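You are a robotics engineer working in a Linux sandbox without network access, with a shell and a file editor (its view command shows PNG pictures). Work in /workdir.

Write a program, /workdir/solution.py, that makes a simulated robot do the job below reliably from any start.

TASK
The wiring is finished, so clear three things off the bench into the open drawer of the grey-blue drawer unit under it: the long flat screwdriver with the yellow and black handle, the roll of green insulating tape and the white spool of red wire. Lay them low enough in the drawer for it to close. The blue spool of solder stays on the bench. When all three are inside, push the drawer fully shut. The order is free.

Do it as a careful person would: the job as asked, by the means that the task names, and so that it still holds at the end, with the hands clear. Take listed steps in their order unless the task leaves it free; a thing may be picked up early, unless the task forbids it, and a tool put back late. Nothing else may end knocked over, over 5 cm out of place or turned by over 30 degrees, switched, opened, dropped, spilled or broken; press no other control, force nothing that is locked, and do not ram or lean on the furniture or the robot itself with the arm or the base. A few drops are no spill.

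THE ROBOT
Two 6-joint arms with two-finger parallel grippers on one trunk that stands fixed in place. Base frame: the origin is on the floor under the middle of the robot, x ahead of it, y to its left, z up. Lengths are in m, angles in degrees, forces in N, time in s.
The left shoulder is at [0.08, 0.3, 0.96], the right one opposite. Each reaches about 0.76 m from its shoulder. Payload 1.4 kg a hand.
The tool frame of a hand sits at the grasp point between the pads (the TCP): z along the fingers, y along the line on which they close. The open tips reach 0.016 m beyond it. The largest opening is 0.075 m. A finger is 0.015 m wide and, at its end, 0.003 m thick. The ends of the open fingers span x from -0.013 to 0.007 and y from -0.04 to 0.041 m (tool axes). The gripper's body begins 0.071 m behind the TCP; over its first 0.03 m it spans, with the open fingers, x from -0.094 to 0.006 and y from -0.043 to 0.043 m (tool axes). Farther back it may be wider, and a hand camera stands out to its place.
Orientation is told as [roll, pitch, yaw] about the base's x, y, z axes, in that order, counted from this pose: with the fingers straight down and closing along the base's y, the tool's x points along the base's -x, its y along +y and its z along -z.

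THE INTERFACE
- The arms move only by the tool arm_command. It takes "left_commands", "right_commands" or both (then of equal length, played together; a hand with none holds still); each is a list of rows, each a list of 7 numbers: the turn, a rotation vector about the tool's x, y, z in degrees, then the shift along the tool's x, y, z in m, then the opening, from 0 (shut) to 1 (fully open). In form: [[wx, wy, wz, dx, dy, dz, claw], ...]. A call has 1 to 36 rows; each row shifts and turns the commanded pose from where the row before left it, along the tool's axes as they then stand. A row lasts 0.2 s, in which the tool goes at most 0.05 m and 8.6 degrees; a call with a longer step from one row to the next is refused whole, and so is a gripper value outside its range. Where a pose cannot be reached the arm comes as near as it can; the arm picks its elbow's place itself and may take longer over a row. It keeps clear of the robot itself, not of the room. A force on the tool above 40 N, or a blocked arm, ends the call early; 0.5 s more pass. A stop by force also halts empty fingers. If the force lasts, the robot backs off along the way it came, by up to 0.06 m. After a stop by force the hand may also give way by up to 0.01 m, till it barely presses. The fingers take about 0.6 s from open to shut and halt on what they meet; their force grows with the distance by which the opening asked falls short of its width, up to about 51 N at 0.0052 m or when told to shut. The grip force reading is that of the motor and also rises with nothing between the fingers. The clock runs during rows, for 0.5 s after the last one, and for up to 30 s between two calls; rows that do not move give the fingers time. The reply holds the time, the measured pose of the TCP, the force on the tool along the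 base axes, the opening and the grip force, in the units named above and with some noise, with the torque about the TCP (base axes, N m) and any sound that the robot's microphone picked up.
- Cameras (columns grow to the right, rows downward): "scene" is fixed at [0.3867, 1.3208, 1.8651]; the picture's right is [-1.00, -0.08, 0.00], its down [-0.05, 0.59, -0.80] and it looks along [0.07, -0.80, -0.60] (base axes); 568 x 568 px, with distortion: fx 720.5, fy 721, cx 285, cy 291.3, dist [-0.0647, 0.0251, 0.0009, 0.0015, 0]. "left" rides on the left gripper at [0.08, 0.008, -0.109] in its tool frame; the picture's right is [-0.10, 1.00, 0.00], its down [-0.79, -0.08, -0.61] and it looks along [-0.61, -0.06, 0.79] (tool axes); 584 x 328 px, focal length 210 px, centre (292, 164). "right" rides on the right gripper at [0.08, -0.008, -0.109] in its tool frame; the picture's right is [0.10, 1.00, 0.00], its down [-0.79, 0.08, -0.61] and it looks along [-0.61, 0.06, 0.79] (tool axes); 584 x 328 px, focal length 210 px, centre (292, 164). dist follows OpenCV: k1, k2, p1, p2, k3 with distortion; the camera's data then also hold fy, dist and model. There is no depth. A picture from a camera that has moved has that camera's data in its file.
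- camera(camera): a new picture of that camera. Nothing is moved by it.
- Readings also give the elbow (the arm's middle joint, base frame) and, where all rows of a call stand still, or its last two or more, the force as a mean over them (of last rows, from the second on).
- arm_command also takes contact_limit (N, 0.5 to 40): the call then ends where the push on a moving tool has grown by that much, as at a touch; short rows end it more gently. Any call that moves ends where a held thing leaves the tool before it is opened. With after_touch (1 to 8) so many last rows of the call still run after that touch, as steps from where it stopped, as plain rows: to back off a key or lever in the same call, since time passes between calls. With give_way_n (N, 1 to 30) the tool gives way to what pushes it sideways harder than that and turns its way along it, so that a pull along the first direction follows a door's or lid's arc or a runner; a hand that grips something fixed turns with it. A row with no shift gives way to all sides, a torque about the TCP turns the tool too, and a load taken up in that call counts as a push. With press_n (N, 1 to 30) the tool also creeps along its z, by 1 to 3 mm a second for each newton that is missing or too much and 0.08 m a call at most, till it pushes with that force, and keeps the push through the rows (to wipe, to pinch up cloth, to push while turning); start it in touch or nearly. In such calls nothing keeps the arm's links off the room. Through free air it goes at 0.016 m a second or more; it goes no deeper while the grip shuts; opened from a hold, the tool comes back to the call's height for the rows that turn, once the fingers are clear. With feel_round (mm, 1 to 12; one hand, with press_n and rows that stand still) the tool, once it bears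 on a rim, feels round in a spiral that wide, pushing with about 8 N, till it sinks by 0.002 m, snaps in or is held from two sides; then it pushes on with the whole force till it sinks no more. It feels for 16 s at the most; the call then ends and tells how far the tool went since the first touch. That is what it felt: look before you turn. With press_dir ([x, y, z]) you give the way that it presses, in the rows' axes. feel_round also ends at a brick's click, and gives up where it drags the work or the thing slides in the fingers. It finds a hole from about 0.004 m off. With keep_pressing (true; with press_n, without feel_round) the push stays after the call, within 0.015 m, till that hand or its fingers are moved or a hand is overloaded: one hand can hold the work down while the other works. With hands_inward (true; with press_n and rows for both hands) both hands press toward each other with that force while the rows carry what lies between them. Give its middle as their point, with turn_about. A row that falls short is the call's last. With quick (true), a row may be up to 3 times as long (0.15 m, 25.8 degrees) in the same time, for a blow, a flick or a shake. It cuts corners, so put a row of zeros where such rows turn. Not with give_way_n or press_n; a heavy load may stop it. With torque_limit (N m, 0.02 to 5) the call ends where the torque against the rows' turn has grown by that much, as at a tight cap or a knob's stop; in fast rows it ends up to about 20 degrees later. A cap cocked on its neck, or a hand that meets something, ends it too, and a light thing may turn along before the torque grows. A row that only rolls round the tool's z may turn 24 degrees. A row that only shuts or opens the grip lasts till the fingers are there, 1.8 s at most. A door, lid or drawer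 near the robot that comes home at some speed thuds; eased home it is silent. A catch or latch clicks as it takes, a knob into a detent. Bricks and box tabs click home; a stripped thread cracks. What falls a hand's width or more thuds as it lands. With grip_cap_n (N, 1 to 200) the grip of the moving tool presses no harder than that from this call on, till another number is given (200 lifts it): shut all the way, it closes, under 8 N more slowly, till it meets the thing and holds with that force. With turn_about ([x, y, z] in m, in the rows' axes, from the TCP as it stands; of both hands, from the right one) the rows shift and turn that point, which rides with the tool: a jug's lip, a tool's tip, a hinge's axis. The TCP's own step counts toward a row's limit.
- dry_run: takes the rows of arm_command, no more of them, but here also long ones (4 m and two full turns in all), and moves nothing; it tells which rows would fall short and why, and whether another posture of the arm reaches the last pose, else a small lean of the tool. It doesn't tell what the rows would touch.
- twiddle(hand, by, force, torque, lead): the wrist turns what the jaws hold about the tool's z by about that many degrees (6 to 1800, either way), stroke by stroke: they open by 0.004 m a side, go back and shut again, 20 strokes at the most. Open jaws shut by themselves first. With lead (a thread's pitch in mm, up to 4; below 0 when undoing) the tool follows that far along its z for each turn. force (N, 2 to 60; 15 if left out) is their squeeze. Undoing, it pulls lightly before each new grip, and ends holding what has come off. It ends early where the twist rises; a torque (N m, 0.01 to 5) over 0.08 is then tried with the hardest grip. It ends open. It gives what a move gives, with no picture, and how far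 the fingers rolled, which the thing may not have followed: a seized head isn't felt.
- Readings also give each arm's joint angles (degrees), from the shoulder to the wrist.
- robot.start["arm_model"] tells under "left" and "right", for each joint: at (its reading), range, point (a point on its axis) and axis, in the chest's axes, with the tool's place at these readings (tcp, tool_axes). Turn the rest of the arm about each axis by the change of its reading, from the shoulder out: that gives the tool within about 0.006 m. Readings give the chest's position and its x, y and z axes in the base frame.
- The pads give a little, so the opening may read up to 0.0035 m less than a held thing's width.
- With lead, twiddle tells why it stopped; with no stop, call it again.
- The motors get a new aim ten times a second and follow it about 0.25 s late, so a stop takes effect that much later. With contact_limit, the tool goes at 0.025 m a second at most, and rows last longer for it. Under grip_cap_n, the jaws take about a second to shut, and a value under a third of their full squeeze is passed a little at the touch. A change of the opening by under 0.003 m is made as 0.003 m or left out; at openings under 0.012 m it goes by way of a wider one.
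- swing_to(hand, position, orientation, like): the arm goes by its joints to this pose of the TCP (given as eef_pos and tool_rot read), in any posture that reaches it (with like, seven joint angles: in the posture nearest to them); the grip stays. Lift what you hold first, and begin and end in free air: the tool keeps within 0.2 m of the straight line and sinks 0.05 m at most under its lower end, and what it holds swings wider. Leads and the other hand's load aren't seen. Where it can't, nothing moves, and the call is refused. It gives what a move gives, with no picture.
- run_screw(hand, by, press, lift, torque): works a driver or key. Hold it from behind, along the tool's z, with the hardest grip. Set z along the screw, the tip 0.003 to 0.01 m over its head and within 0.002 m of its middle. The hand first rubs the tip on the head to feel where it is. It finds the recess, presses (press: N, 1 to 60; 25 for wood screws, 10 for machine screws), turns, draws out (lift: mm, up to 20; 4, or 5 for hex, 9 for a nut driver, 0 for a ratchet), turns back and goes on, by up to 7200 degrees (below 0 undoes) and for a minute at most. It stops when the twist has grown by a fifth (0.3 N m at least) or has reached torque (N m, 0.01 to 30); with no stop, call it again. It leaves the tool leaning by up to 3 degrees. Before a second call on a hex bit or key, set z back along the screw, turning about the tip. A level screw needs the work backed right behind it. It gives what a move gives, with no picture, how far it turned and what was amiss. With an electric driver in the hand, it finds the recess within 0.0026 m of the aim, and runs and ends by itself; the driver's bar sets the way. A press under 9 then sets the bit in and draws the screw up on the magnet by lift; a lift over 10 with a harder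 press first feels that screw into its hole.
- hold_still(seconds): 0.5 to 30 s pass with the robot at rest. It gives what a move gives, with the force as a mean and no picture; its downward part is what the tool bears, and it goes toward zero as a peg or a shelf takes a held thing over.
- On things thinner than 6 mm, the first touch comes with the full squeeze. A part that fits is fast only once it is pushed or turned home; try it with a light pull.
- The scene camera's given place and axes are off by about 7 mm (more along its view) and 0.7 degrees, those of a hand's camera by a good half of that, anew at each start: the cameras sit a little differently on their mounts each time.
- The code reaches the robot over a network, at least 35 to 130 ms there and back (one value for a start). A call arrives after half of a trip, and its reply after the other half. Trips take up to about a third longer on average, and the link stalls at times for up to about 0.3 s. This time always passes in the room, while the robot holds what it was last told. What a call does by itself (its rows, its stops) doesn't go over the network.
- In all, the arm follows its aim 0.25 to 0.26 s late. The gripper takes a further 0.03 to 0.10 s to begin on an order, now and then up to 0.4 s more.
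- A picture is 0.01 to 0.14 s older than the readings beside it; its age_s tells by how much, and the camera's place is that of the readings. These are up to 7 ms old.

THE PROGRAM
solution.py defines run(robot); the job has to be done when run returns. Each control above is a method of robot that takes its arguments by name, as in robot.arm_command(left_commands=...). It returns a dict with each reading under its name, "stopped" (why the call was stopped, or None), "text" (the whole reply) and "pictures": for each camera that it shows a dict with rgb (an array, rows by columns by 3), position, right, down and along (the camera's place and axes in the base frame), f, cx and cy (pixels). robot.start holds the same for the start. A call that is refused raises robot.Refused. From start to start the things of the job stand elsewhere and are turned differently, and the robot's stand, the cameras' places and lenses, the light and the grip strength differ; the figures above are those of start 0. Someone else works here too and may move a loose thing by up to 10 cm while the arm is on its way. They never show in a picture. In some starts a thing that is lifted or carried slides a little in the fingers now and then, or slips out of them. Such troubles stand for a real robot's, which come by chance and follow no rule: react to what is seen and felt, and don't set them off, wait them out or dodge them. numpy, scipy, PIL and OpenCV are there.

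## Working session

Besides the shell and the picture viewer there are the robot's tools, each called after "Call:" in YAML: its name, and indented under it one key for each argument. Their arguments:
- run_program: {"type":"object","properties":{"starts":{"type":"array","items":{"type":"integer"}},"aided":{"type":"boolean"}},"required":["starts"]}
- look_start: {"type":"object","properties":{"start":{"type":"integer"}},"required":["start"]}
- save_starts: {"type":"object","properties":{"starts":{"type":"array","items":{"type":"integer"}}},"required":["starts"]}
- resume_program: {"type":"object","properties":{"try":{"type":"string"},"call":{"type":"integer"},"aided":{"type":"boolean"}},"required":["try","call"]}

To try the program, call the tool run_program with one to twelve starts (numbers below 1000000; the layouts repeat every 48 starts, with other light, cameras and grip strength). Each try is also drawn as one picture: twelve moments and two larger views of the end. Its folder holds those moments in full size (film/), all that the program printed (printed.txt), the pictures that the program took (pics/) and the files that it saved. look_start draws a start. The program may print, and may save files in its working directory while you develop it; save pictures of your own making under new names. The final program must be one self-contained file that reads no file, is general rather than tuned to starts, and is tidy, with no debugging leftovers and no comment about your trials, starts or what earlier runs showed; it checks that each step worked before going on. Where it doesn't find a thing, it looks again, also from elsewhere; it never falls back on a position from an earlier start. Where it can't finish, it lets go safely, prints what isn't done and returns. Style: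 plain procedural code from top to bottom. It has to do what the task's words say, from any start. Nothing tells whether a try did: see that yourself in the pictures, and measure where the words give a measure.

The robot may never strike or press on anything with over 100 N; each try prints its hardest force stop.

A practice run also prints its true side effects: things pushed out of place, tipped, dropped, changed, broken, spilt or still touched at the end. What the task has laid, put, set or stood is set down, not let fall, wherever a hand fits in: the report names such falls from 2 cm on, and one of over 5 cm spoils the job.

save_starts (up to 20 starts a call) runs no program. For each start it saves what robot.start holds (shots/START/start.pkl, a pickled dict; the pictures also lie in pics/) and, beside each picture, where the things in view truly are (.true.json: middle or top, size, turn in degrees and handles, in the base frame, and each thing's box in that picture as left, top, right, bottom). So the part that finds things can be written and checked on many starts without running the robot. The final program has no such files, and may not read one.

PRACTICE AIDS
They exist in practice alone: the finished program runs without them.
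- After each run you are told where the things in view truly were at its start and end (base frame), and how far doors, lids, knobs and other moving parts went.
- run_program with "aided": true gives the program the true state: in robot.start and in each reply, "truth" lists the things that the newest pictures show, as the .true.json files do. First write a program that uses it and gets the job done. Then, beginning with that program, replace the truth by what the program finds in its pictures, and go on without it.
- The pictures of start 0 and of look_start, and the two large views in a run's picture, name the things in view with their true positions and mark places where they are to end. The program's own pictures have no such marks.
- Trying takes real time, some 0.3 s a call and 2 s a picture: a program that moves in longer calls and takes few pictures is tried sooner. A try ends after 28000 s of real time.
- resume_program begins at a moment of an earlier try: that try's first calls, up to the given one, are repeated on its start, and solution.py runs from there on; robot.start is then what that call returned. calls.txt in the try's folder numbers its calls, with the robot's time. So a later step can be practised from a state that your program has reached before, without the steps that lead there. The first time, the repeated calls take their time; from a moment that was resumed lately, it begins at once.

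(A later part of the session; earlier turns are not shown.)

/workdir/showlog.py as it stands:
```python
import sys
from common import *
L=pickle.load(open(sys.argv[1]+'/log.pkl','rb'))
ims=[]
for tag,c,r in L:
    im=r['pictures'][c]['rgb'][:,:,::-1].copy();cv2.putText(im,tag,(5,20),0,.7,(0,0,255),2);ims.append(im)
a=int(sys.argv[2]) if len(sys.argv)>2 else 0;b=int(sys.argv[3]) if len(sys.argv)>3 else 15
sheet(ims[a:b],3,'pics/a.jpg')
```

```bash
cd /workdir; cut -c1-230 runs/010_start0/trace.txt | head -120; cat runs/010_start0/printed.txt; python showlog.py runs/010_start0 5 20
```

```text
#1 t1.4 l move [0.398 0.301 0.985 -0 0 0] off [1, 1, -4] [0, 0, 0] F[-3, 0, -2] w74.9 g0 elb73
#2 t2.7 r move [0.398 -0.303 0.985 -0 -0 0] off [-2, -1, -5] [0, 0, -1] F[1, 0, -2] w74.9 g0 elb74
survey 
  #3 t4.5 l move [0.420 0.220 1.100 -12 0 25] off [0, 2, -6] [0, 0, -1] F[2, -1, 0] w0.0 g39 elb61
  #4 picture 0 left
  #5 t6.5 l move [0.300 0.170 0.970 -25 0 0] off [2, 1, 5] [0, 0, 1] F[2, 1, 2] w0.0 g39 elb95
  #6 picture 1 left
  park left
    #7 t8.7 l move [0.325 0.388 0.980 20 0 0] off [0, -1, 2] [0, 0, 0] F[-7, -4, -4] w0.0 g39 elb92
    #8 t10.8 l move [0.180 0.560 0.990 65 0 0] off [0, -1, 1] [0, 0, 0] F[0, -3, -1] w0.0 g39 elb88
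  -> None
  #9 t12.6 r move [0.420 -0.220 1.100 12 0 25] off [-1, -3, -6] [0, 0, -1] F[-2, -1, -2] w0.0 g39 elb62
  #10 picture 2 right
  #11 t14.6 r move [0.300 -0.170 0.970 25 0 0] off [1, 0, 3] [0, 0, 1] F[2, -1, 3] w0.0 g39 elb96
  #12 picture 3 right
  park right
    #13 t16.8 r move [0.325 -0.388 0.980 -20 0 0] off [-1, 0, 0] [0, 0, 0] F[-5, 2, -3] w0.0 g40 elb93
    #14 t19.0 r move [0.180 -0.560 0.990 -65 0 0] off [0, 0, 1] [0, 0, 0] F[1, 0, 0] w0.0 g39 elb88
  -> None
  #15 picture 4 scene
  see tape ([0.623 0.297 0.850 4 0 0],0.987) err [2, -17, 0]
  see tape ([0.621 0.339 0.844 -2 -0 0],0.988) err [0, 25, -6]
  see tape ([0.623 0.331 0.846 5 1 0],0.997) err [2, 17, -4]
  see tape ([0.626 0.345 0.849 7 -0 1],0.571) err [5, 31, -1]
  see spool ([0.627 -0.260 0.850 -3 0 0],0.858) err [0, -28, 0]
  see spool ([0.618 -0.229 0.846 1 -1 2],0.696) err [-9, 3, -4]
  see spool ([0.663 -0.210 0.848 0 1 1],0.961) err [36, 22, -2]
  see spool ([0.614 -0.231 0.851 -1 -1 2],0.880) err [-13, 1, 1]
  see screwdriver ([0.604 0.138 0.850 245 -0 -0],0.871) err [2, -17, 0] 0
  see screwdriver ([0.587 0.175 0.851 -108 -1 2],0.510) err [-15, 20, 1] 7
  see screwdriver ([0.621 0.167 0.849 -109 -0 -1],0.790) err [19, 12, -1] 6
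  see screwdriver ([0.627 0.196 0.850 -116 1 -1],0.635) err [25, 41, 0] -1
-> True
best_storing tape -> {score:0.037 clear:0.023 hand:left grasp:[0.620 0.331 0.865 0 0 30] way:<(4, 6)> state:[0.428 0.078 0.503 -100 0 0]} (0.8s)
best_storing spool -> {score:0.031 clear:0.018 hand:right grasp:[0.660 -0.211 0.867 10 0 40] way:<(4, 6)> state:[0.427 -0.122 0.503 90 0 -0]} (0.7s)
best_storing screwdriver -> {score:0.034 clear:0.022 hand:left grasp:[0.598 0.125 0.869 65 -20 25] way:<(4, 6)> state:[0.428 -0.022 0.503 60 0 0]} (2.6s)
take tape {score:0.037 clear:0.023 hand:left grasp:[0.620 0.331 0.865 0 0 30] way:<(4, 6)> state:[0.428 0.078 0.503 -100 0 0]}
  #16 t26.9 l move [0.393 0.528 0.972 32 0 15] off [-3, 0, -1] [0, 0, 0] F[-8, -5, -4] w74.5 g0 elb75
  #17 t29.4 l move [0.580 0.331 0.954 0 0 30] off [-4, 2, 3] [1, 0, 0] F[0, 1, 1] w74.5 g0 elb61
  #18 picture 5 left
  see tape ([0.626 0.315 0.847 7 1 0],0.986) err [5, 1, -3]
  see screwdriver ([0.622 0.153 0.849 249 1 -1],0.904) err [20, -2, -1] 4
  #19 t31.6 l move [0.609 0.313 0.894 0 0 30] off [-5, 1, 2] [0, 0, 0] F[-6, 0, 1] w74.5 g0 elb60
  #20 picture 6 left
  see tape ([0.624 0.312 0.849 3 1 0],0.979) err [3, -2, -1]
  #21 t33.0 l move [0.626 0.311 0.866 0 0 30] off [-5, 2, 4] [0, 0, 0] F[-9, 0, 0] w74.5 g0 elb56
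  #22 picture 7 left
  see tape ([0.623 0.310 0.850 -1 1 0],0.977) err [2, -4, 0]
  #23 t34.8 l set_ [0.626 0.311 0.866 0 0 30] off [-2, 2, 4] [0, 0, 0] F[-1, 1, 1] w60.5 g22 elb56
-> True
store tape {score:0.037 clear:0.023 hand:left grasp:[0.620 0.331 0.865 0 0 30] way:<(4, 6)> state:[0.428 0.078 0.503 -100 0 0]}
  #24 t36.4 l move [0.616 0.311 0.918 0 0 30] off [-3, 1, -15] [0, 0, -1] F[-1, 1, -3] w60.5 g23 elb51
  #25 picture 8 left
  #26 >> ["left hand out of reach, approached as far as the arm can: row 11 (row 11: the arm can't take that pose from this posture; short by 0.01 m and 2.0 degrees)"]
  #26 t39.2 l move [0.588 0.080 0.925 -50 0 28] off [0, 31, -5] [7, 0, -1] F[-2, 1, 0] w60.5 g23 elb17
  #27 picture 9 left
  #28 t41.8 l move [0.398 0.081 0.925 -100 0 25] off [5, 10, -6] [7, 0, 0] F[7, -2, 1] w60.5 g23 elb89
  #29 t45.0 l move [0.398 0.081 0.615 -100 0 25] off [2, 9, 2] [7, 0, 0] F[-4, 2, 3] w60.5 g23 elb103
  #30 t46.5 l move [0.429 0.081 0.563 -100 0 25] off [5, 10, 1] [6, 1, 0] F[-5, 1, 3] w60.5 g23 elb88
  #31 t47.3 l move [0.423 0.071 0.562 -100 0 25] off [6, 13, 1] [6, 0, 0] F[-1, 2, 3] w60.5 g22 elb88
  #32 t48.0 l move [0.422 0.068 0.562 -100 0 25] off [6, 12, 1] [6, 0, 0] F[-3, 2, 3] w60.5 g22 elb88
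  #33 picture 10 left
  #34 t50.6 l move [0.422 0.069 0.506 -100 0 25] off [18, 0, 16] [6, 1, 2] F[-4, 4, 11] w60.5 g23 elb78
  #35 picture 11 left
  #36 t52.0 l set_ [0.422 0.069 0.506 -100 0 25] off [22, -1, 16] [6, 2, 2] F[-2, 2, 9] w74.9 g0 elb78
  #37 t53.4 l move [0.429 0.081 0.563 -100 0 25] off [2, 7, -7] [6, 0, 1] F[1, -1, -2] w74.9 g0 elb87
  #38 t55.0 l move [0.398 0.081 0.615 -100 0 25] off [1, 10, -7] [6, -1, 0] F[5, -2, -6] w74.9 g0 elb102
  #39 picture 12 left
  see tape ([0.426 0.076 0.500 -3 -1 -0],0.871) err [-4, -4, -3]
  #40 t57.8 l move [0.398 0.081 0.925 -100 0 25] off [2, 10, -9] [6, 0, 0] F[-3, 2, -3] w74.9 g0 elb90
-> True
best_storing spool -> {score:0.031 clear:0.018 hand:right grasp:[0.660 -0.211 0.867 10 0 40] way:<(4, 6)> state:[0.427 -0.122 0.503 90 0 -0]} (0.7s)
best_storing screwdriver -> {score:0.032 clear:0.021 hand:left grasp:[0.618 0.140 0.868 69 -25 15] way:<(4, 6)> state:[0.443 -0.042 0.503 70 0 -0]} (1.6s)
take screwdriver {score:0.032 clear:0.021 hand:left grasp:[0.618 0.140 0.868 69 -25 15] way:<(4, 6)> state:[0.443 -0.042 0.503 70 0 -0]}
  #41 t66.6 l move [0.580 0.133 0.958 69 -25 15] off [-4, 28, 2] [6, -1, 0] F[3, -2, 1] w56.2 g0 elb66
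  #42 picture 13 left
  see screwdriver ([0.613 0.159 0.851 249 1 -0],0.914) err [11, 4, 1] 4
  #43 t68.7 l move [0.596 0.123 0.899 69 -25 15] off [-1, 30, 6] [6, -1, 0] F[0, 1, 3] w56.2 g0 elb69
  #44 t69.5 l move [0.593 0.123 0.894 69 -25 15] off [-1, 30, 2] [6, 0, 0] F[2, 0, 2] w56.2 g0 elb70
  #45 t70.2 l move [0.593 0.123 0.898 69 -25 15] off [-2, 30, -2] [6, 0, 0] F[-3, 2, -1] w56.2 g0 elb70
  #46 picture 14 left
  see screwdriver ([0.609 0.155 0.852 249 2 -0],0.790) err [7, 0, 2] 4
  #47 t71.6 l move [0.606 0.123 0.873 69 -25 15] off [-6, 30, 9] [6, -1, 0] F[-8, 2, 2] w56.2 g0 elb70
  #48 picture 15 left
  see screwdriver ([0.609 0.157 0.851 249 2 -0],0.744) err [7, 2, 1] 4
  #49 t72.7 l move [0.610 0.125 0.861 69 -25 15] off [-10, 28, 20] [6, 0, 0] F[-10, 1, 6] w56.6 g0 elb69
  #50 picture 16 left
  see screwdriver ([0.609 0.158 0.850 249 2 -0],0.752) err [7, 3, 0] 4
  #51 t75.0 l set_ [0.610 0.125 0.861 69 -25 15] off [-3, 27, 17] [6, -2, 0] F[-5, 0, 5] w34.7 g25 elb69
-> True
store screwdriver {score:0.032 clear:0.021 hand:left grasp:[0.618 0.140 0.868 69 -25 15] way:<(4, 6)> state:[0.443 -0.042 0.503 70 0 -0]}
  #52 t76.6 l move [0.600 0.123 0.913 69 -25 15] off [-7, 31, -18] [6, 2, 0] F[0, 2, -4] w34.7 g24 elb66
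  #53 picture 17 left
  #54 >> ["left hand out of reach, approached as far as the arm can: row 8 (row 8: the arm can't take that pose from this posture; short by 0.004 m and 2.0 degrees)"]
  #54 t78.8 l move [0.558 -0.030 0.925 -21 -8 15] off [26, 113, -14] [54, -9, 0] F[-4, 1, -1] w34.7 g24 elb18
  #55 picture 18 left
  #56 >> ["left hand out of reach, approached as far as the arm can: row 4 (row 4: the arm can't take that pose from this posture; short by 0.011 m and 6.0 degrees)"]
  #56 t80.2 l move [0.368 -0.029 0.925 -110 10 15] off [194, 84, -15] [126, -23, 2] F[2, 0, -1] w34.7 g23 elb15
  #57 >> ["left hand out of reach, approached as far as the arm can: row 5 (row 5: the arm can't take that pose from this posture; short by 0.013 m and 0.0 degrees)"]
  #57 t81.8 l move [0.368 -0.029 0.615 -110 10 15] off [209, 54, 249] [125, -24, 4] F[-3, 4, 13] w33.1 g23 elb12
  #58 >> ['stops so far: 1', 'stopped in row 7 (left hand): the arm was blocked (hand on something outside); the commanded pose is now the measured one']
  #58 t84.0 l move [0.579 0.030 0.878 12 -23 28] off [0, 0, 0] [0, 0, 0] F[-4, 2, 2] w33.1 g22 elb63 STOPPED
-> False
best_storing spool -> {score:0.031 clear:0.018 hand:right grasp:[0.660 -0.211 0.867 10 0 40] way:<(4, 6)> state:[0.427 -0.122 0.503 90 0 -0]} (0.6s)
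best_storing screwdriver -> {score:0.033 clear:0.021 hand:left grasp:[0.604 0.145 0.869 69 -25 15] way:<(4, 6)> state:[0.443 -0.042 0.503 70 0 -0]} (1.6s)
take screwdriver {score:0.033 clear:0.021 hand:left grasp:[0.604 0.145 0.869 69 -25 15] way:<(4, 6)> state:[0.443 -0.042 0.503 70 0 -0]}
  #59 >> ['stops so far: 1']
  #59 t89.0 l move [0.566 0.138 0.959 69 -25 15] off [0, -3, -18] [-1, 1, 0] F[1, -1, -1] w56.2 g0 elb67
  #60 picture 19 left
  see screwdriver ([0.595 0.050 0.851 212 -1 3],0.929) err [15, -2, 7] 8 tilt22
  #61 >> ['stops so far: 1']
  #61 t89.9 l move [0.566 0.138 0.959 69 -25 15] off [0, -3, -18] [-1, 1, 0] F[4, -2, 0] w56.2 g0 elb67
-> False
best_storing spool -> {score:0.031 clear:0.018 hand:right grasp:[0.660 -0.211 0.867 10 0 40] way:<(4, 6)> state:[0.427 -0.122 0.503 90 0 -0]} (0.6s)
best_storing screwdriver -> {score:0.032 clear:0.019 hand:left grasp:[0.582 0.042 0.870 32 -20 25] way:<(4, 6)> state:[0.428 -0.022 0.503 60 0 0]} (1.4s)
take screwdriver {score:0.032 clear:0.019 hand:left grasp:[0.582 0.042 0.870 32 -20 25] way:<(4, 6)> state:[0.428 -0.022 0.503 60 0 0]}
  #62 >> ['stops so far: 1']
  #62 t94.0 l move [0.540 0.046 0.958 32 -20 25] off [0, 3, -9] [1, 1, 0] F[-10, 6, -3] w56.2 g0 elb60
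  #63 picture 20 left
  see spool ([0.664 -0.245 0.849 -0 2 0],0.397) err [37, -13, -1]
```

View /workdir/pics/a.jpg

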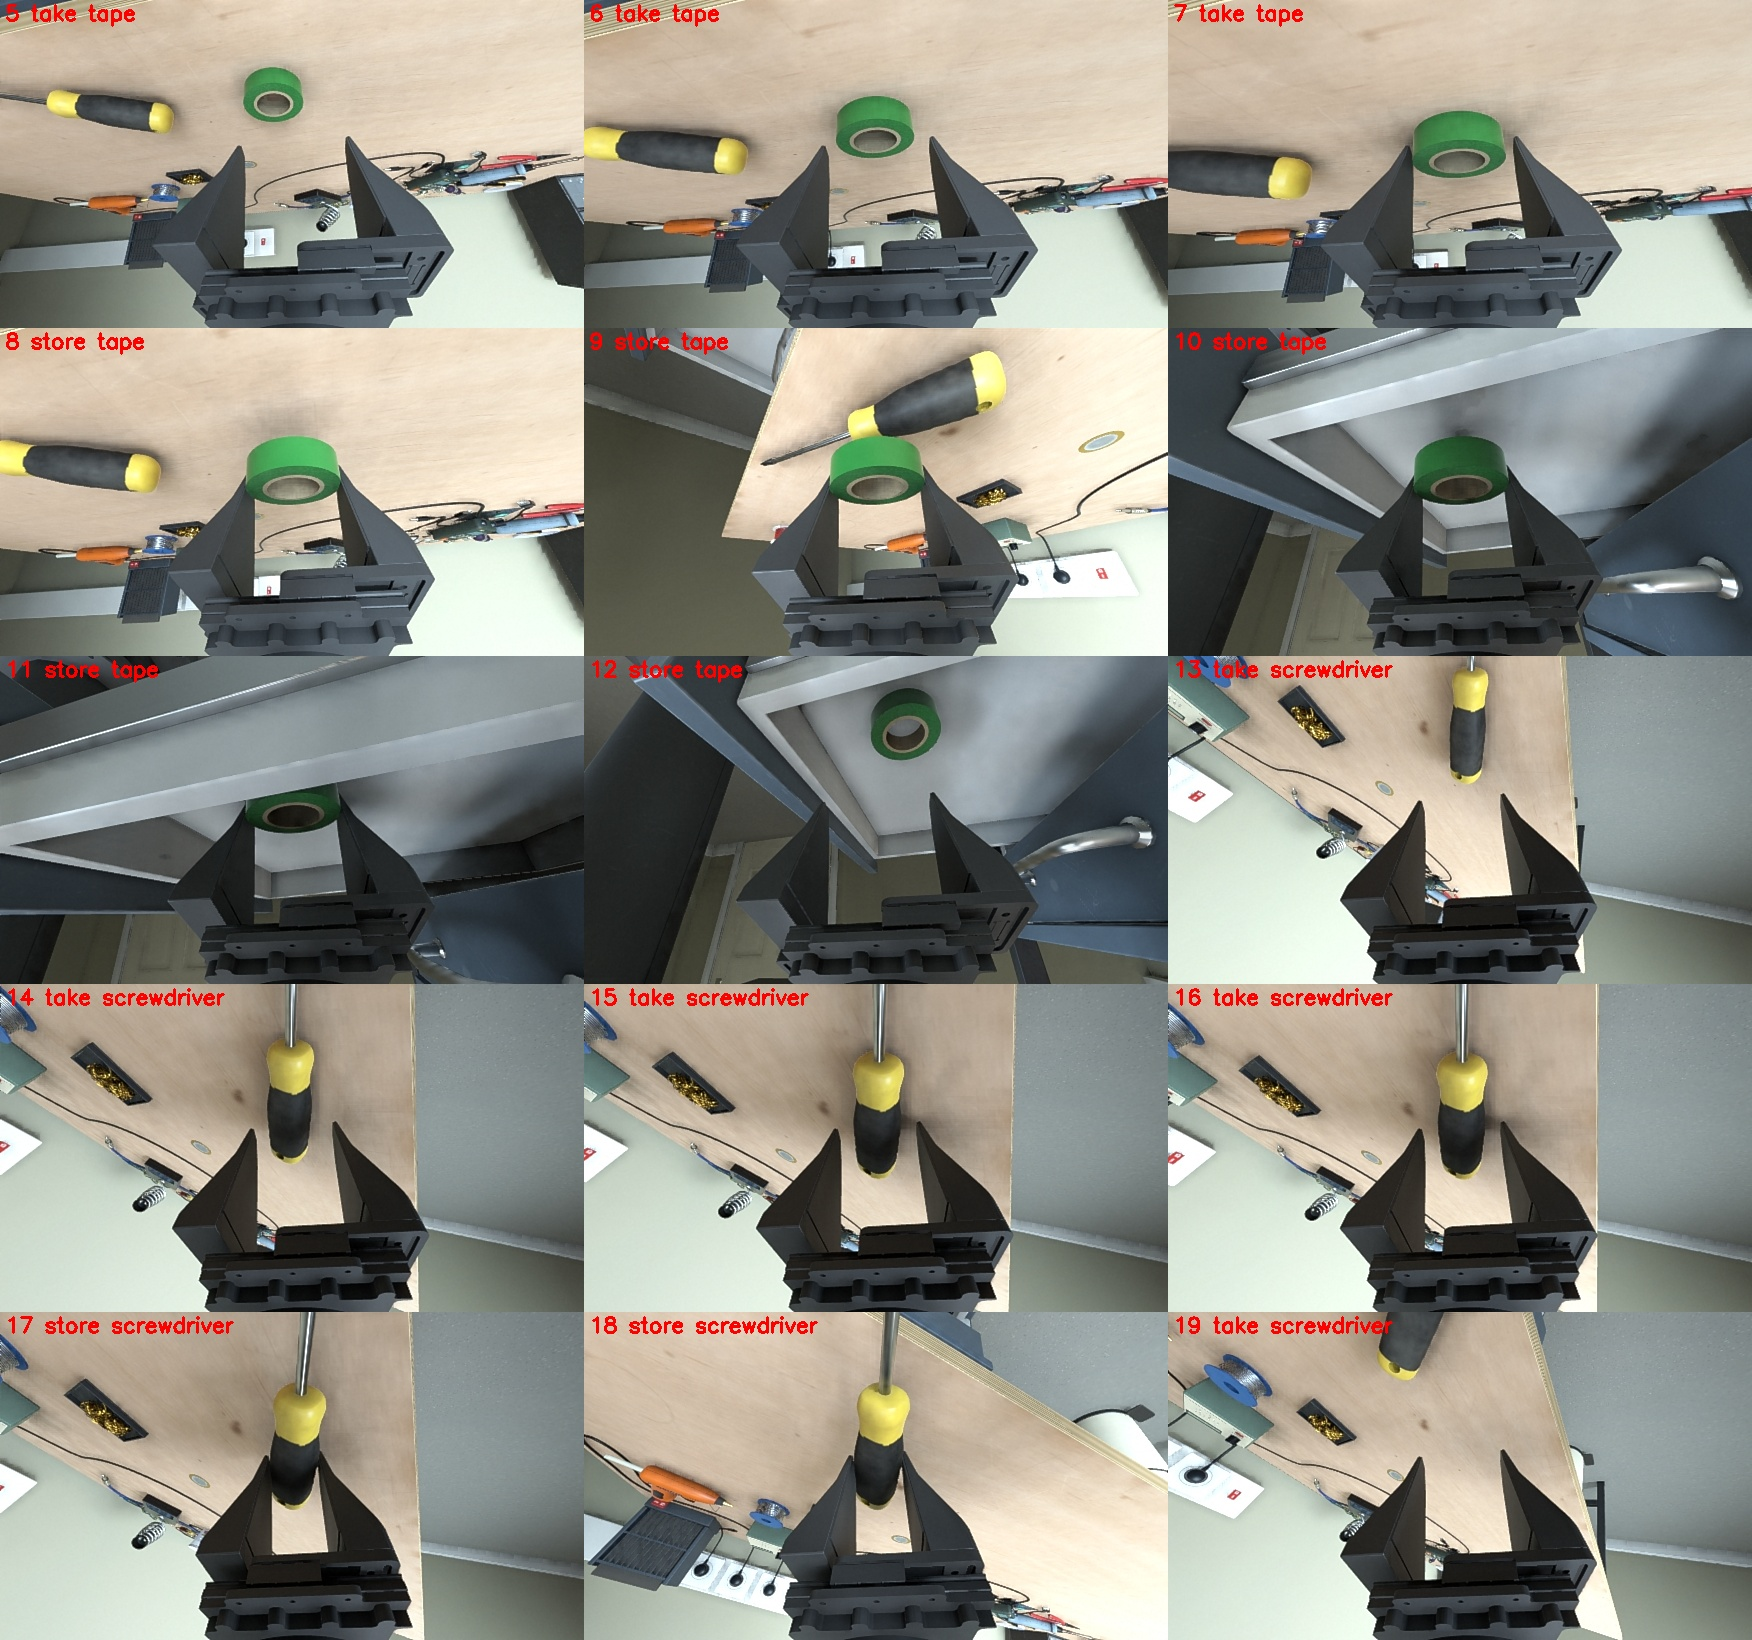

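```bash
cd /workdir && cat mk.sh && cat head.py && cat vis.py
```

```text
cat head.py vis.py plan.py act.py > main.py; cat main.py harness.py > solution.py
"""Clears the screwdriver, the tape and the spool of wire into the open drawer and pushes the drawer shut."""
import itertools

import cv2
import numpy as np
from scipy.spatial.transform import Rotation as Rot

SIDE = {'left': 1, 'right': -1}
UPPER, FORE, LINK5, HAND, OFFSET = 0.264, 0.2523, 0.0738, 0.1665, 0.0435
DOWN, UP = np.diag([-1., 1, -1]), np.array([0, 0, 1.])


def base(hand):
    return np.array([.06, .3 * SIDE[hand], .96])


BENCH_Z, FLOOR_Z, TRAVEL = 0.85, 0.503, 0.25
COLOURS = dict(ground=(95, 95, 92), wood=(225, 190, 158), blue=(68, 82, 100), pale=(155, 155, 158),
               green=(60, 140, 65), card=(205, 180, 145), red=(165, 45, 45), white=(210, 210, 210),
               yellow=(232, 202, 75), black=(58, 58, 60), steel=(125, 120, 120))
UNDER = [((.290, -.211, .05), (.75, .211, .575), 'blue')]
DRAWER = [((.070, -.1655, .495), (.476, .1655, .503), 'pale'),
          ((.057, -.178, .495), (.476, -.1655, .546), 'pale'),
          ((.057, .1655, .495), (.476, .178, .546), 'pale'),
          ((.057, -.178, .495), (.070, .178, .546), 'pale'),
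          ((.0405, -.206, .469), (.057, .206, .572), 'blue')]
OVER = [((.288, -.211, .575), (.75, .211, .695), 'blue'),
        ((.245, -.331, .829), (.92, 1.20, .850), 'wood')]


def turn(yaw):
    return Rot.from_rotvec(np.multiply.outer(yaw, UP), degrees=True).as_matrix()


def box_points(low, high):
    corners = np.array(list(itertools.product(*zip(low, high))))
    return np.vstack([np.linspace(a, b, 40) for a, b in itertools.combinations(corners, 2) if (a != b).sum() == 1])


def rings(*profile):
    a = np.linspace(0, 2 * np.pi, 48, endpoint=False)
    return np.vstack([np.c_[r * np.cos(a), r * np.sin(a), z + 0 * a] for z, r in profile])


def lying(*profile):
    return rings(*profile)[:, [2, 0, 1]] @ Rot.from_euler('y', -4, degrees=True).as_matrix() + [0, 0, .016]


SHAPES = {
    'tape': [(rings((0, .031), (.0195, .031)), 'green'), (rings((.0195, .0215)), 'card')],
    'spool': [(rings((0, .0305), (.002, .0305)), 'white'), (rings((.002, .024), (.026, .024)), 'red'),
              (rings((.026, .0305), (.028, .0305)), 'white'), (rings((.028, .008)), 'steel')],
    'screwdriver': [(lying((-.043, .008), (-.041, .015), (-.029, .0168)), 'yellow'),
                    (lying((-.029, .0168), (.009, .0165), (.035, .0127)), 'black'),
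                    (lying((.035, .0127), (.055, .014), (.060, .009)), 'yellow'),
                    (lying((.060, .0032), (.167, .0032)), 'steel')]}
FURNITURE = [(box_points(low, high), colour) for low, high, colour in UNDER + DRAWER + OVER]


def tones(rgb):
    """Lightness (played down), red against green and green against blue, all on a log scale."""
    return np.log(np.asarray(rgb, np.float32) + 25) @ np.float32([[.1, 1, 0], [.1, -1, 1], [.1, 0, -1]])


def prepare(picture, pivot=None):
    rgb, f = picture['rgb'], np.array([picture['f'], picture.get('fy', picture['f'])])
    centre = np.array([picture['cx'], picture['cy']])
    if 'dist' in picture:
        rgb = cv2.undistort(rgb, np.array([[f[0], 0, centre[0]], [0, f[1], centre[1]], [0, 0, 1]]), np.array(picture['dist']))
    position = np.array(picture['position'])
    return dict(rgb=rgb, tones=cv2.GaussianBlur(tones(rgb), (0, 0), .7), f=f, centre=centre, position=position,
                axes=np.array([picture['right'], picture['down'], picture['along']]),
                pivot=position if pivot is None else pivot, hidden=np.zeros(rgb.shape[:2], np.uint8))


def project(view, points):
    local = (points - view['position']) @ view['axes'].T
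    return view['centre'] + view['f'] * local[..., :2] / np.maximum(local[..., 2:], 1e-3), local[..., 2]


def on_plane(view, pixels, z):
    ray = np.insert((pixels - view['centre']) / view['f'], 2, 1, 1) @ view['axes']
    return view['position'] + ray * (z - view['position'][2]) / np.minimum(ray[:, 2:], -1e-3)


def sample(image, pixels):
    pixels = np.float32(pixels)
    return cv2.remap(image, pixels[..., 0], pixels[..., 1], cv2.INTER_LINEAR, borderMode=cv2.BORDER_REPLICATE)


def placed(view, points, state):
    """Model points as the camera's data make them appear. state: x, y, z, yaw and the camera's own tip about x and y."""
    tip = Rot.from_rotvec([state[4], state[5], 0], degrees=True).as_matrix()
    return (points @ turn(state[3]).T + state[:3] - view['pivot']) @ tip + view['pivot']


def outline(view, parts, state, ground):
    """Visible points on the outlines of convex parts, each with its outward normal and the change of tone across it."""
    height, width = view['hidden'].shape
    labels, pieces = np.zeros((height, width), np.uint8), []
    for label, (points, _) in enumerate(parts, 1):
        pixels, depth = project(view, placed(view, points, state))
        points, pixels, depth = points[depth > .04], pixels[depth > .04], depth[depth > .04]
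        if len(points) < 3:
            continue
        hull = cv2.convexHull(np.float32(pixels), returnPoints=False)[:, 0]
        cv2.fillConvexPoly(labels, np.int32(pixels[hull] * 8), label, shift=3)
        following = np.roll(hull, -1)
        side = pixels[following] - pixels[hull]
        length = np.linalg.norm(side, axis=1) + 1e-9
        spot = np.interp(np.arange(.5, length.sum() - .5, np.clip(length.sum() / 60, 2, 8)), np.r_[0, length.cumsum()], np.arange(len(hull) + 1))
        k, share = spot.astype(int), spot[:, None] % 1
        near, far = (1 - share) / depth[hull[k], None], share / depth[following[k], None]
        pieces.append(np.c_[(points[hull[k]] * near + points[following[k]] * far) / (near + far),
                            pixels[hull[k]] + share * side[k], side[k, ::-1] * [1, -1] / length[k, None], label + 0 * k])
    rows = np.vstack(pieces + [np.zeros((0, 8))])
    rows = rows[((rows[:, 3:5] > 3) & (rows[:, 3:5] < [width - 4, height - 4])).all(1)]
    inner, outer = (tuple(np.int32(rows[:, 3:5] + way * rows[:, 5:7] + .5).T[::-1]) for way in (-1, 2))
    palette = tones([COLOURS[ground]] + [COLOURS[colour] for _, colour in parts])
    change = palette[labels[inner]] - palette[labels[outer]]
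    keep = (labels[inner] == rows[:, 7]) & (labels[outer] < rows[:, 7]) & change.any(1) & (view['hidden'][outer] == 0)
    return rows[keep, :3], rows[keep, 5:7], change[keep]


def edges(view, pixels, normals, change, reach):
    """How far along each normal the expected change of tone lies, and how clear it is (0 to 1)."""
    steps = np.arange(-reach - 1, reach + 1.1, .5)
    line = pixels[:, None] + steps[:, None] * normals[:, None]
    profile = np.einsum('nkc,nc->nk', sample(view['tones'], line), change / (change ** 2).sum(1, keepdims=True))
    fall = np.maximum(profile[:, :-4] - profile[:, 4:], 0) * (sample(view['hidden'], line[:, 2:-2]) == 0)
    steps = steps[2:-2]
    best = (fall * np.exp(-.5 * (steps / reach) ** 2)).argmax(1)
    weight = fall ** 4 * (abs(steps - steps[best, None]) <= 1) + 1e-12 * (steps == 0)
    return (weight * steps).sum(1) / weight.sum(1), np.minimum(fall[np.arange(len(best)), best] / .35, 1)


def fit(view, parts, guess, spread, ground, reaches=(8, 5, 3, 2)):
    """Moves a model until its outlines lie on the picture's edges. Gives its state and the share of outline found."""
    state, guess, found = np.array(guess, float), np.array(guess, float), 0
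    for reach in reaches:
        points, normals, change = outline(view, parts, state, ground)
        if len(points) < 12:
            return state, 0, 0
        pixels = project(view, placed(view, points, state))[0]
        shift, clear = edges(view, pixels, normals, change, reach)
        for _ in range(4):
            now = project(view, placed(view, points, state))[0]
            miss = ((now - pixels) * normals).sum(1) - shift
            slope = np.stack([((project(view, placed(view, points, state + step))[0] - now) * normals).sum(1) * 100
                              for step in np.diag(spread) / 100], 1)
            weight = clear ** 2 / (1 + (miss / (.3 * reach)) ** 2) * min(1, 60 / len(points))
            state -= spread * np.linalg.solve(slope.T @ (slope * weight[:, None]) + np.eye(6),
                                              slope.T @ (miss * weight) + (state - guess) / spread)
        found = np.mean(clear * (abs(miss) < 1.2))
    return state, found, len(points)


def finger(width, side, sections):
    return np.array([[x, side * (width / 2 + y), z] for z, back, *faces in sections for x in (back, .007) for y in faces])


FINGER = [(.016, -.006, .0007, .0027), (-.012, -.029, .0013, .0085), (-.045, -.07, .002, .027), (-.066, -.09, .002, .028)]


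def hand_view(picture, p, R, width, mount):
    view = prepare(picture, p)
    view['position'] = view['position'] - R @ mount
    for points in [finger(width, side, FINGER) for side in (1, -1)] + [box_points((-.094, -.045, -.085), (.007, .045, -.064))]:
        cv2.fillConvexPoly(view['hidden'], cv2.convexHull(np.int32(project(view, points @ R.T + p)[0])), 1)
    view['hidden'] = cv2.dilate(view['hidden'], np.ones((7, 7)))
    return view


def finger_offset(picture, p, R, width):
    tips = [(finger(width, side, FINGER[:2]) @ R.T, 'black') for side in (1, -1)]
    state, found, _ = fit(prepare(picture), tips, [*p, 0, 0, 0], np.array([.003, .003, .003, 0.001, 0.001, 0.001]), 'wood', (12, 8, 5, 3, 2))
    return R.T @ (state[:3] - p), found


def rough_furniture(views):
    """Likely places (x, y, yaw) of the furniture, best first, from bright bench and drawer beside darker ground."""
    pairs = [[(.28, y, BENCH_Z), (.19, y, BENCH_Z)] for y in (-.29, -.22, .25, .35, .45)]
    pairs += [[(x, -.295, BENCH_Z), (x, -.385, BENCH_Z)] for x in (.28, .36, .44, .52)]
    pairs += [[(.28, y, BENCH_Z), (.29, y, .67)] for y in (-.14, 0, .14)]
    pairs += [[(.12, y, .53), (.0, y, .53)] for y in (-.12, .12)]
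    pairs += [[(x, .13 * side, .53), (x, .23 * side, .53)] for x in (.11, .18) for side in (1, -1)]
    shifts = np.array([(x, y, 0) for x in np.arange(.05, .55, .02) for y in np.arange(-.4, .41, .02)])
    yaws = np.arange(-69, 70, 3)
    scores = np.zeros((len(yaws), len(shifts)))
    for view, (k, yaw) in itertools.product(views, enumerate(yaws)):
        pixels, depth = project(view, shifts[:, None] + np.reshape(pairs, (-1, 3)) @ turn(yaw).T)
        seen = (depth > .05) & (pixels > 0).all(2) & (pixels < view['hidden'].shape[::-1]).all(2) & (sample(view['hidden'], pixels) == 0)
        tone = sample(view['tones'], pixels) @ [3, 1, 1]
        scores[k] += (np.clip(tone[:, ::2] - tone[:, 1::2], -1, .7) * seen[:, ::2] * seen[:, 1::2]).sum(1)
    best = np.argsort(-scores, axis=None)[:40:4]
    return [np.r_[shifts[k % len(shifts)], yaws[k // len(shifts)], 0, 0] for k in best]


def fit_furniture(view, guess, parts=FURNITURE):
    fixed = view['pivot'] is view['position']
    spread = np.array([.03, .03, .007, 2, .7, .7] if fixed else [.03, .03, .008, 4, 3, 3])
    return fit(view, parts, guess, spread, 'ground', (20, 14, 10, 7, 5, 3, 2))


HUES = {'tape': (105, 150, .35), 'spool': (-14, 11, .42), 'screwdriver': (42, 68, .38)}


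def patches(view, name):
    """Middles (pixels) and areas of the patches that have the thing's telling colour."""
    hue, saturation, value = cv2.split(cv2.cvtColor(np.float32(cv2.GaussianBlur(view['rgb'], (0, 0), .7)), cv2.COLOR_RGB2HSV))
    low, high, least = HUES[name]
    mask = ((hue - low) % 360 < high - low) & (saturation > least) & (saturation * value > 22)
    _, _, stats, middles = cv2.connectedComponentsWithStats(np.uint8(mask))
    order = [k for k in np.argsort(-stats[:, 4]) if k > 0 and stats[k, 4] >= 3]
    return middles[order], stats[order, 4]


def locate(view, name, bench, level, before=None):
    """The state of a thing that lies on the bench or in the drawer (as level says), and how well it matches."""
    middles, areas = patches(view, name)
    spots = on_plane(view, middles, level + .014)
    x, y, _ = ((spots - bench[:3]) @ turn(bench[3])).T
    there = (x > .17) & (x < .64) & (y > -.40) & (y < .56) if level == BENCH_Z else (x > 0) & (x < .4) & (abs(y) < .23)
    guesses = [] if before is None else [before]
    for spot in spots[there & (areas * (project(view, spots)[1] / view['f'][0]) ** 2 > 2e-5)][:6]:
        if name == 'screwdriver':
            yaws = np.arange(0, 360, 6)
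            ways = turn(yaws)[:, :, 0]
            grip = project(view, spot + ways[:, None] * np.linspace(.025, .06, 8)[:, None])[0]
            k = (sample(view['tones'], grip)[..., 0] + sample(view['hidden'], grip)).sum(1).argmin()
            guesses += [np.r_[(spot + .038 * ways[k])[:2], level, yaws[k], 0, 0],
                        np.r_[(spot + .047 * ways[k])[:2], level, yaws[k] - 180, 0, 0]]
        else:
            away = (spot - view['position'])[:2]
            guesses.append(np.r_[spot[:2] + away / np.linalg.norm(away) * (.018 if name == 'spool' else 0), level, 0, 0, 0])
    fixed = view['pivot'] is view['position']
    spread = np.array([.03, .03, .001, 15, .01, .01] if fixed else [.03, .03, .004 if name == 'screwdriver' else .007, 15, 3, 3])
    best = None, 0
    for guess in guesses:
        guess = np.r_[guess[:2], level, guess[3:]]
        parts = SHAPES[name]
        if name == 'screwdriver' and (view['position'] - guess[:3]) @ turn(guess[3])[:, 0] < 0:
            parts = parts[::-1]
        reach = np.clip(.012 * view['f'][0] / np.linalg.norm(guess[:3] - view['position']), 4, 14)
        state, found, count = fit(view, parts, guess, spread, 'wood' if level == BENCH_Z else 'pale', np.geomspace(reach, 2, 6).round())
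        if found * min(count / 50, 1) > best[1]:
            best = state, found * min(count / 50, 1)
    return best
```

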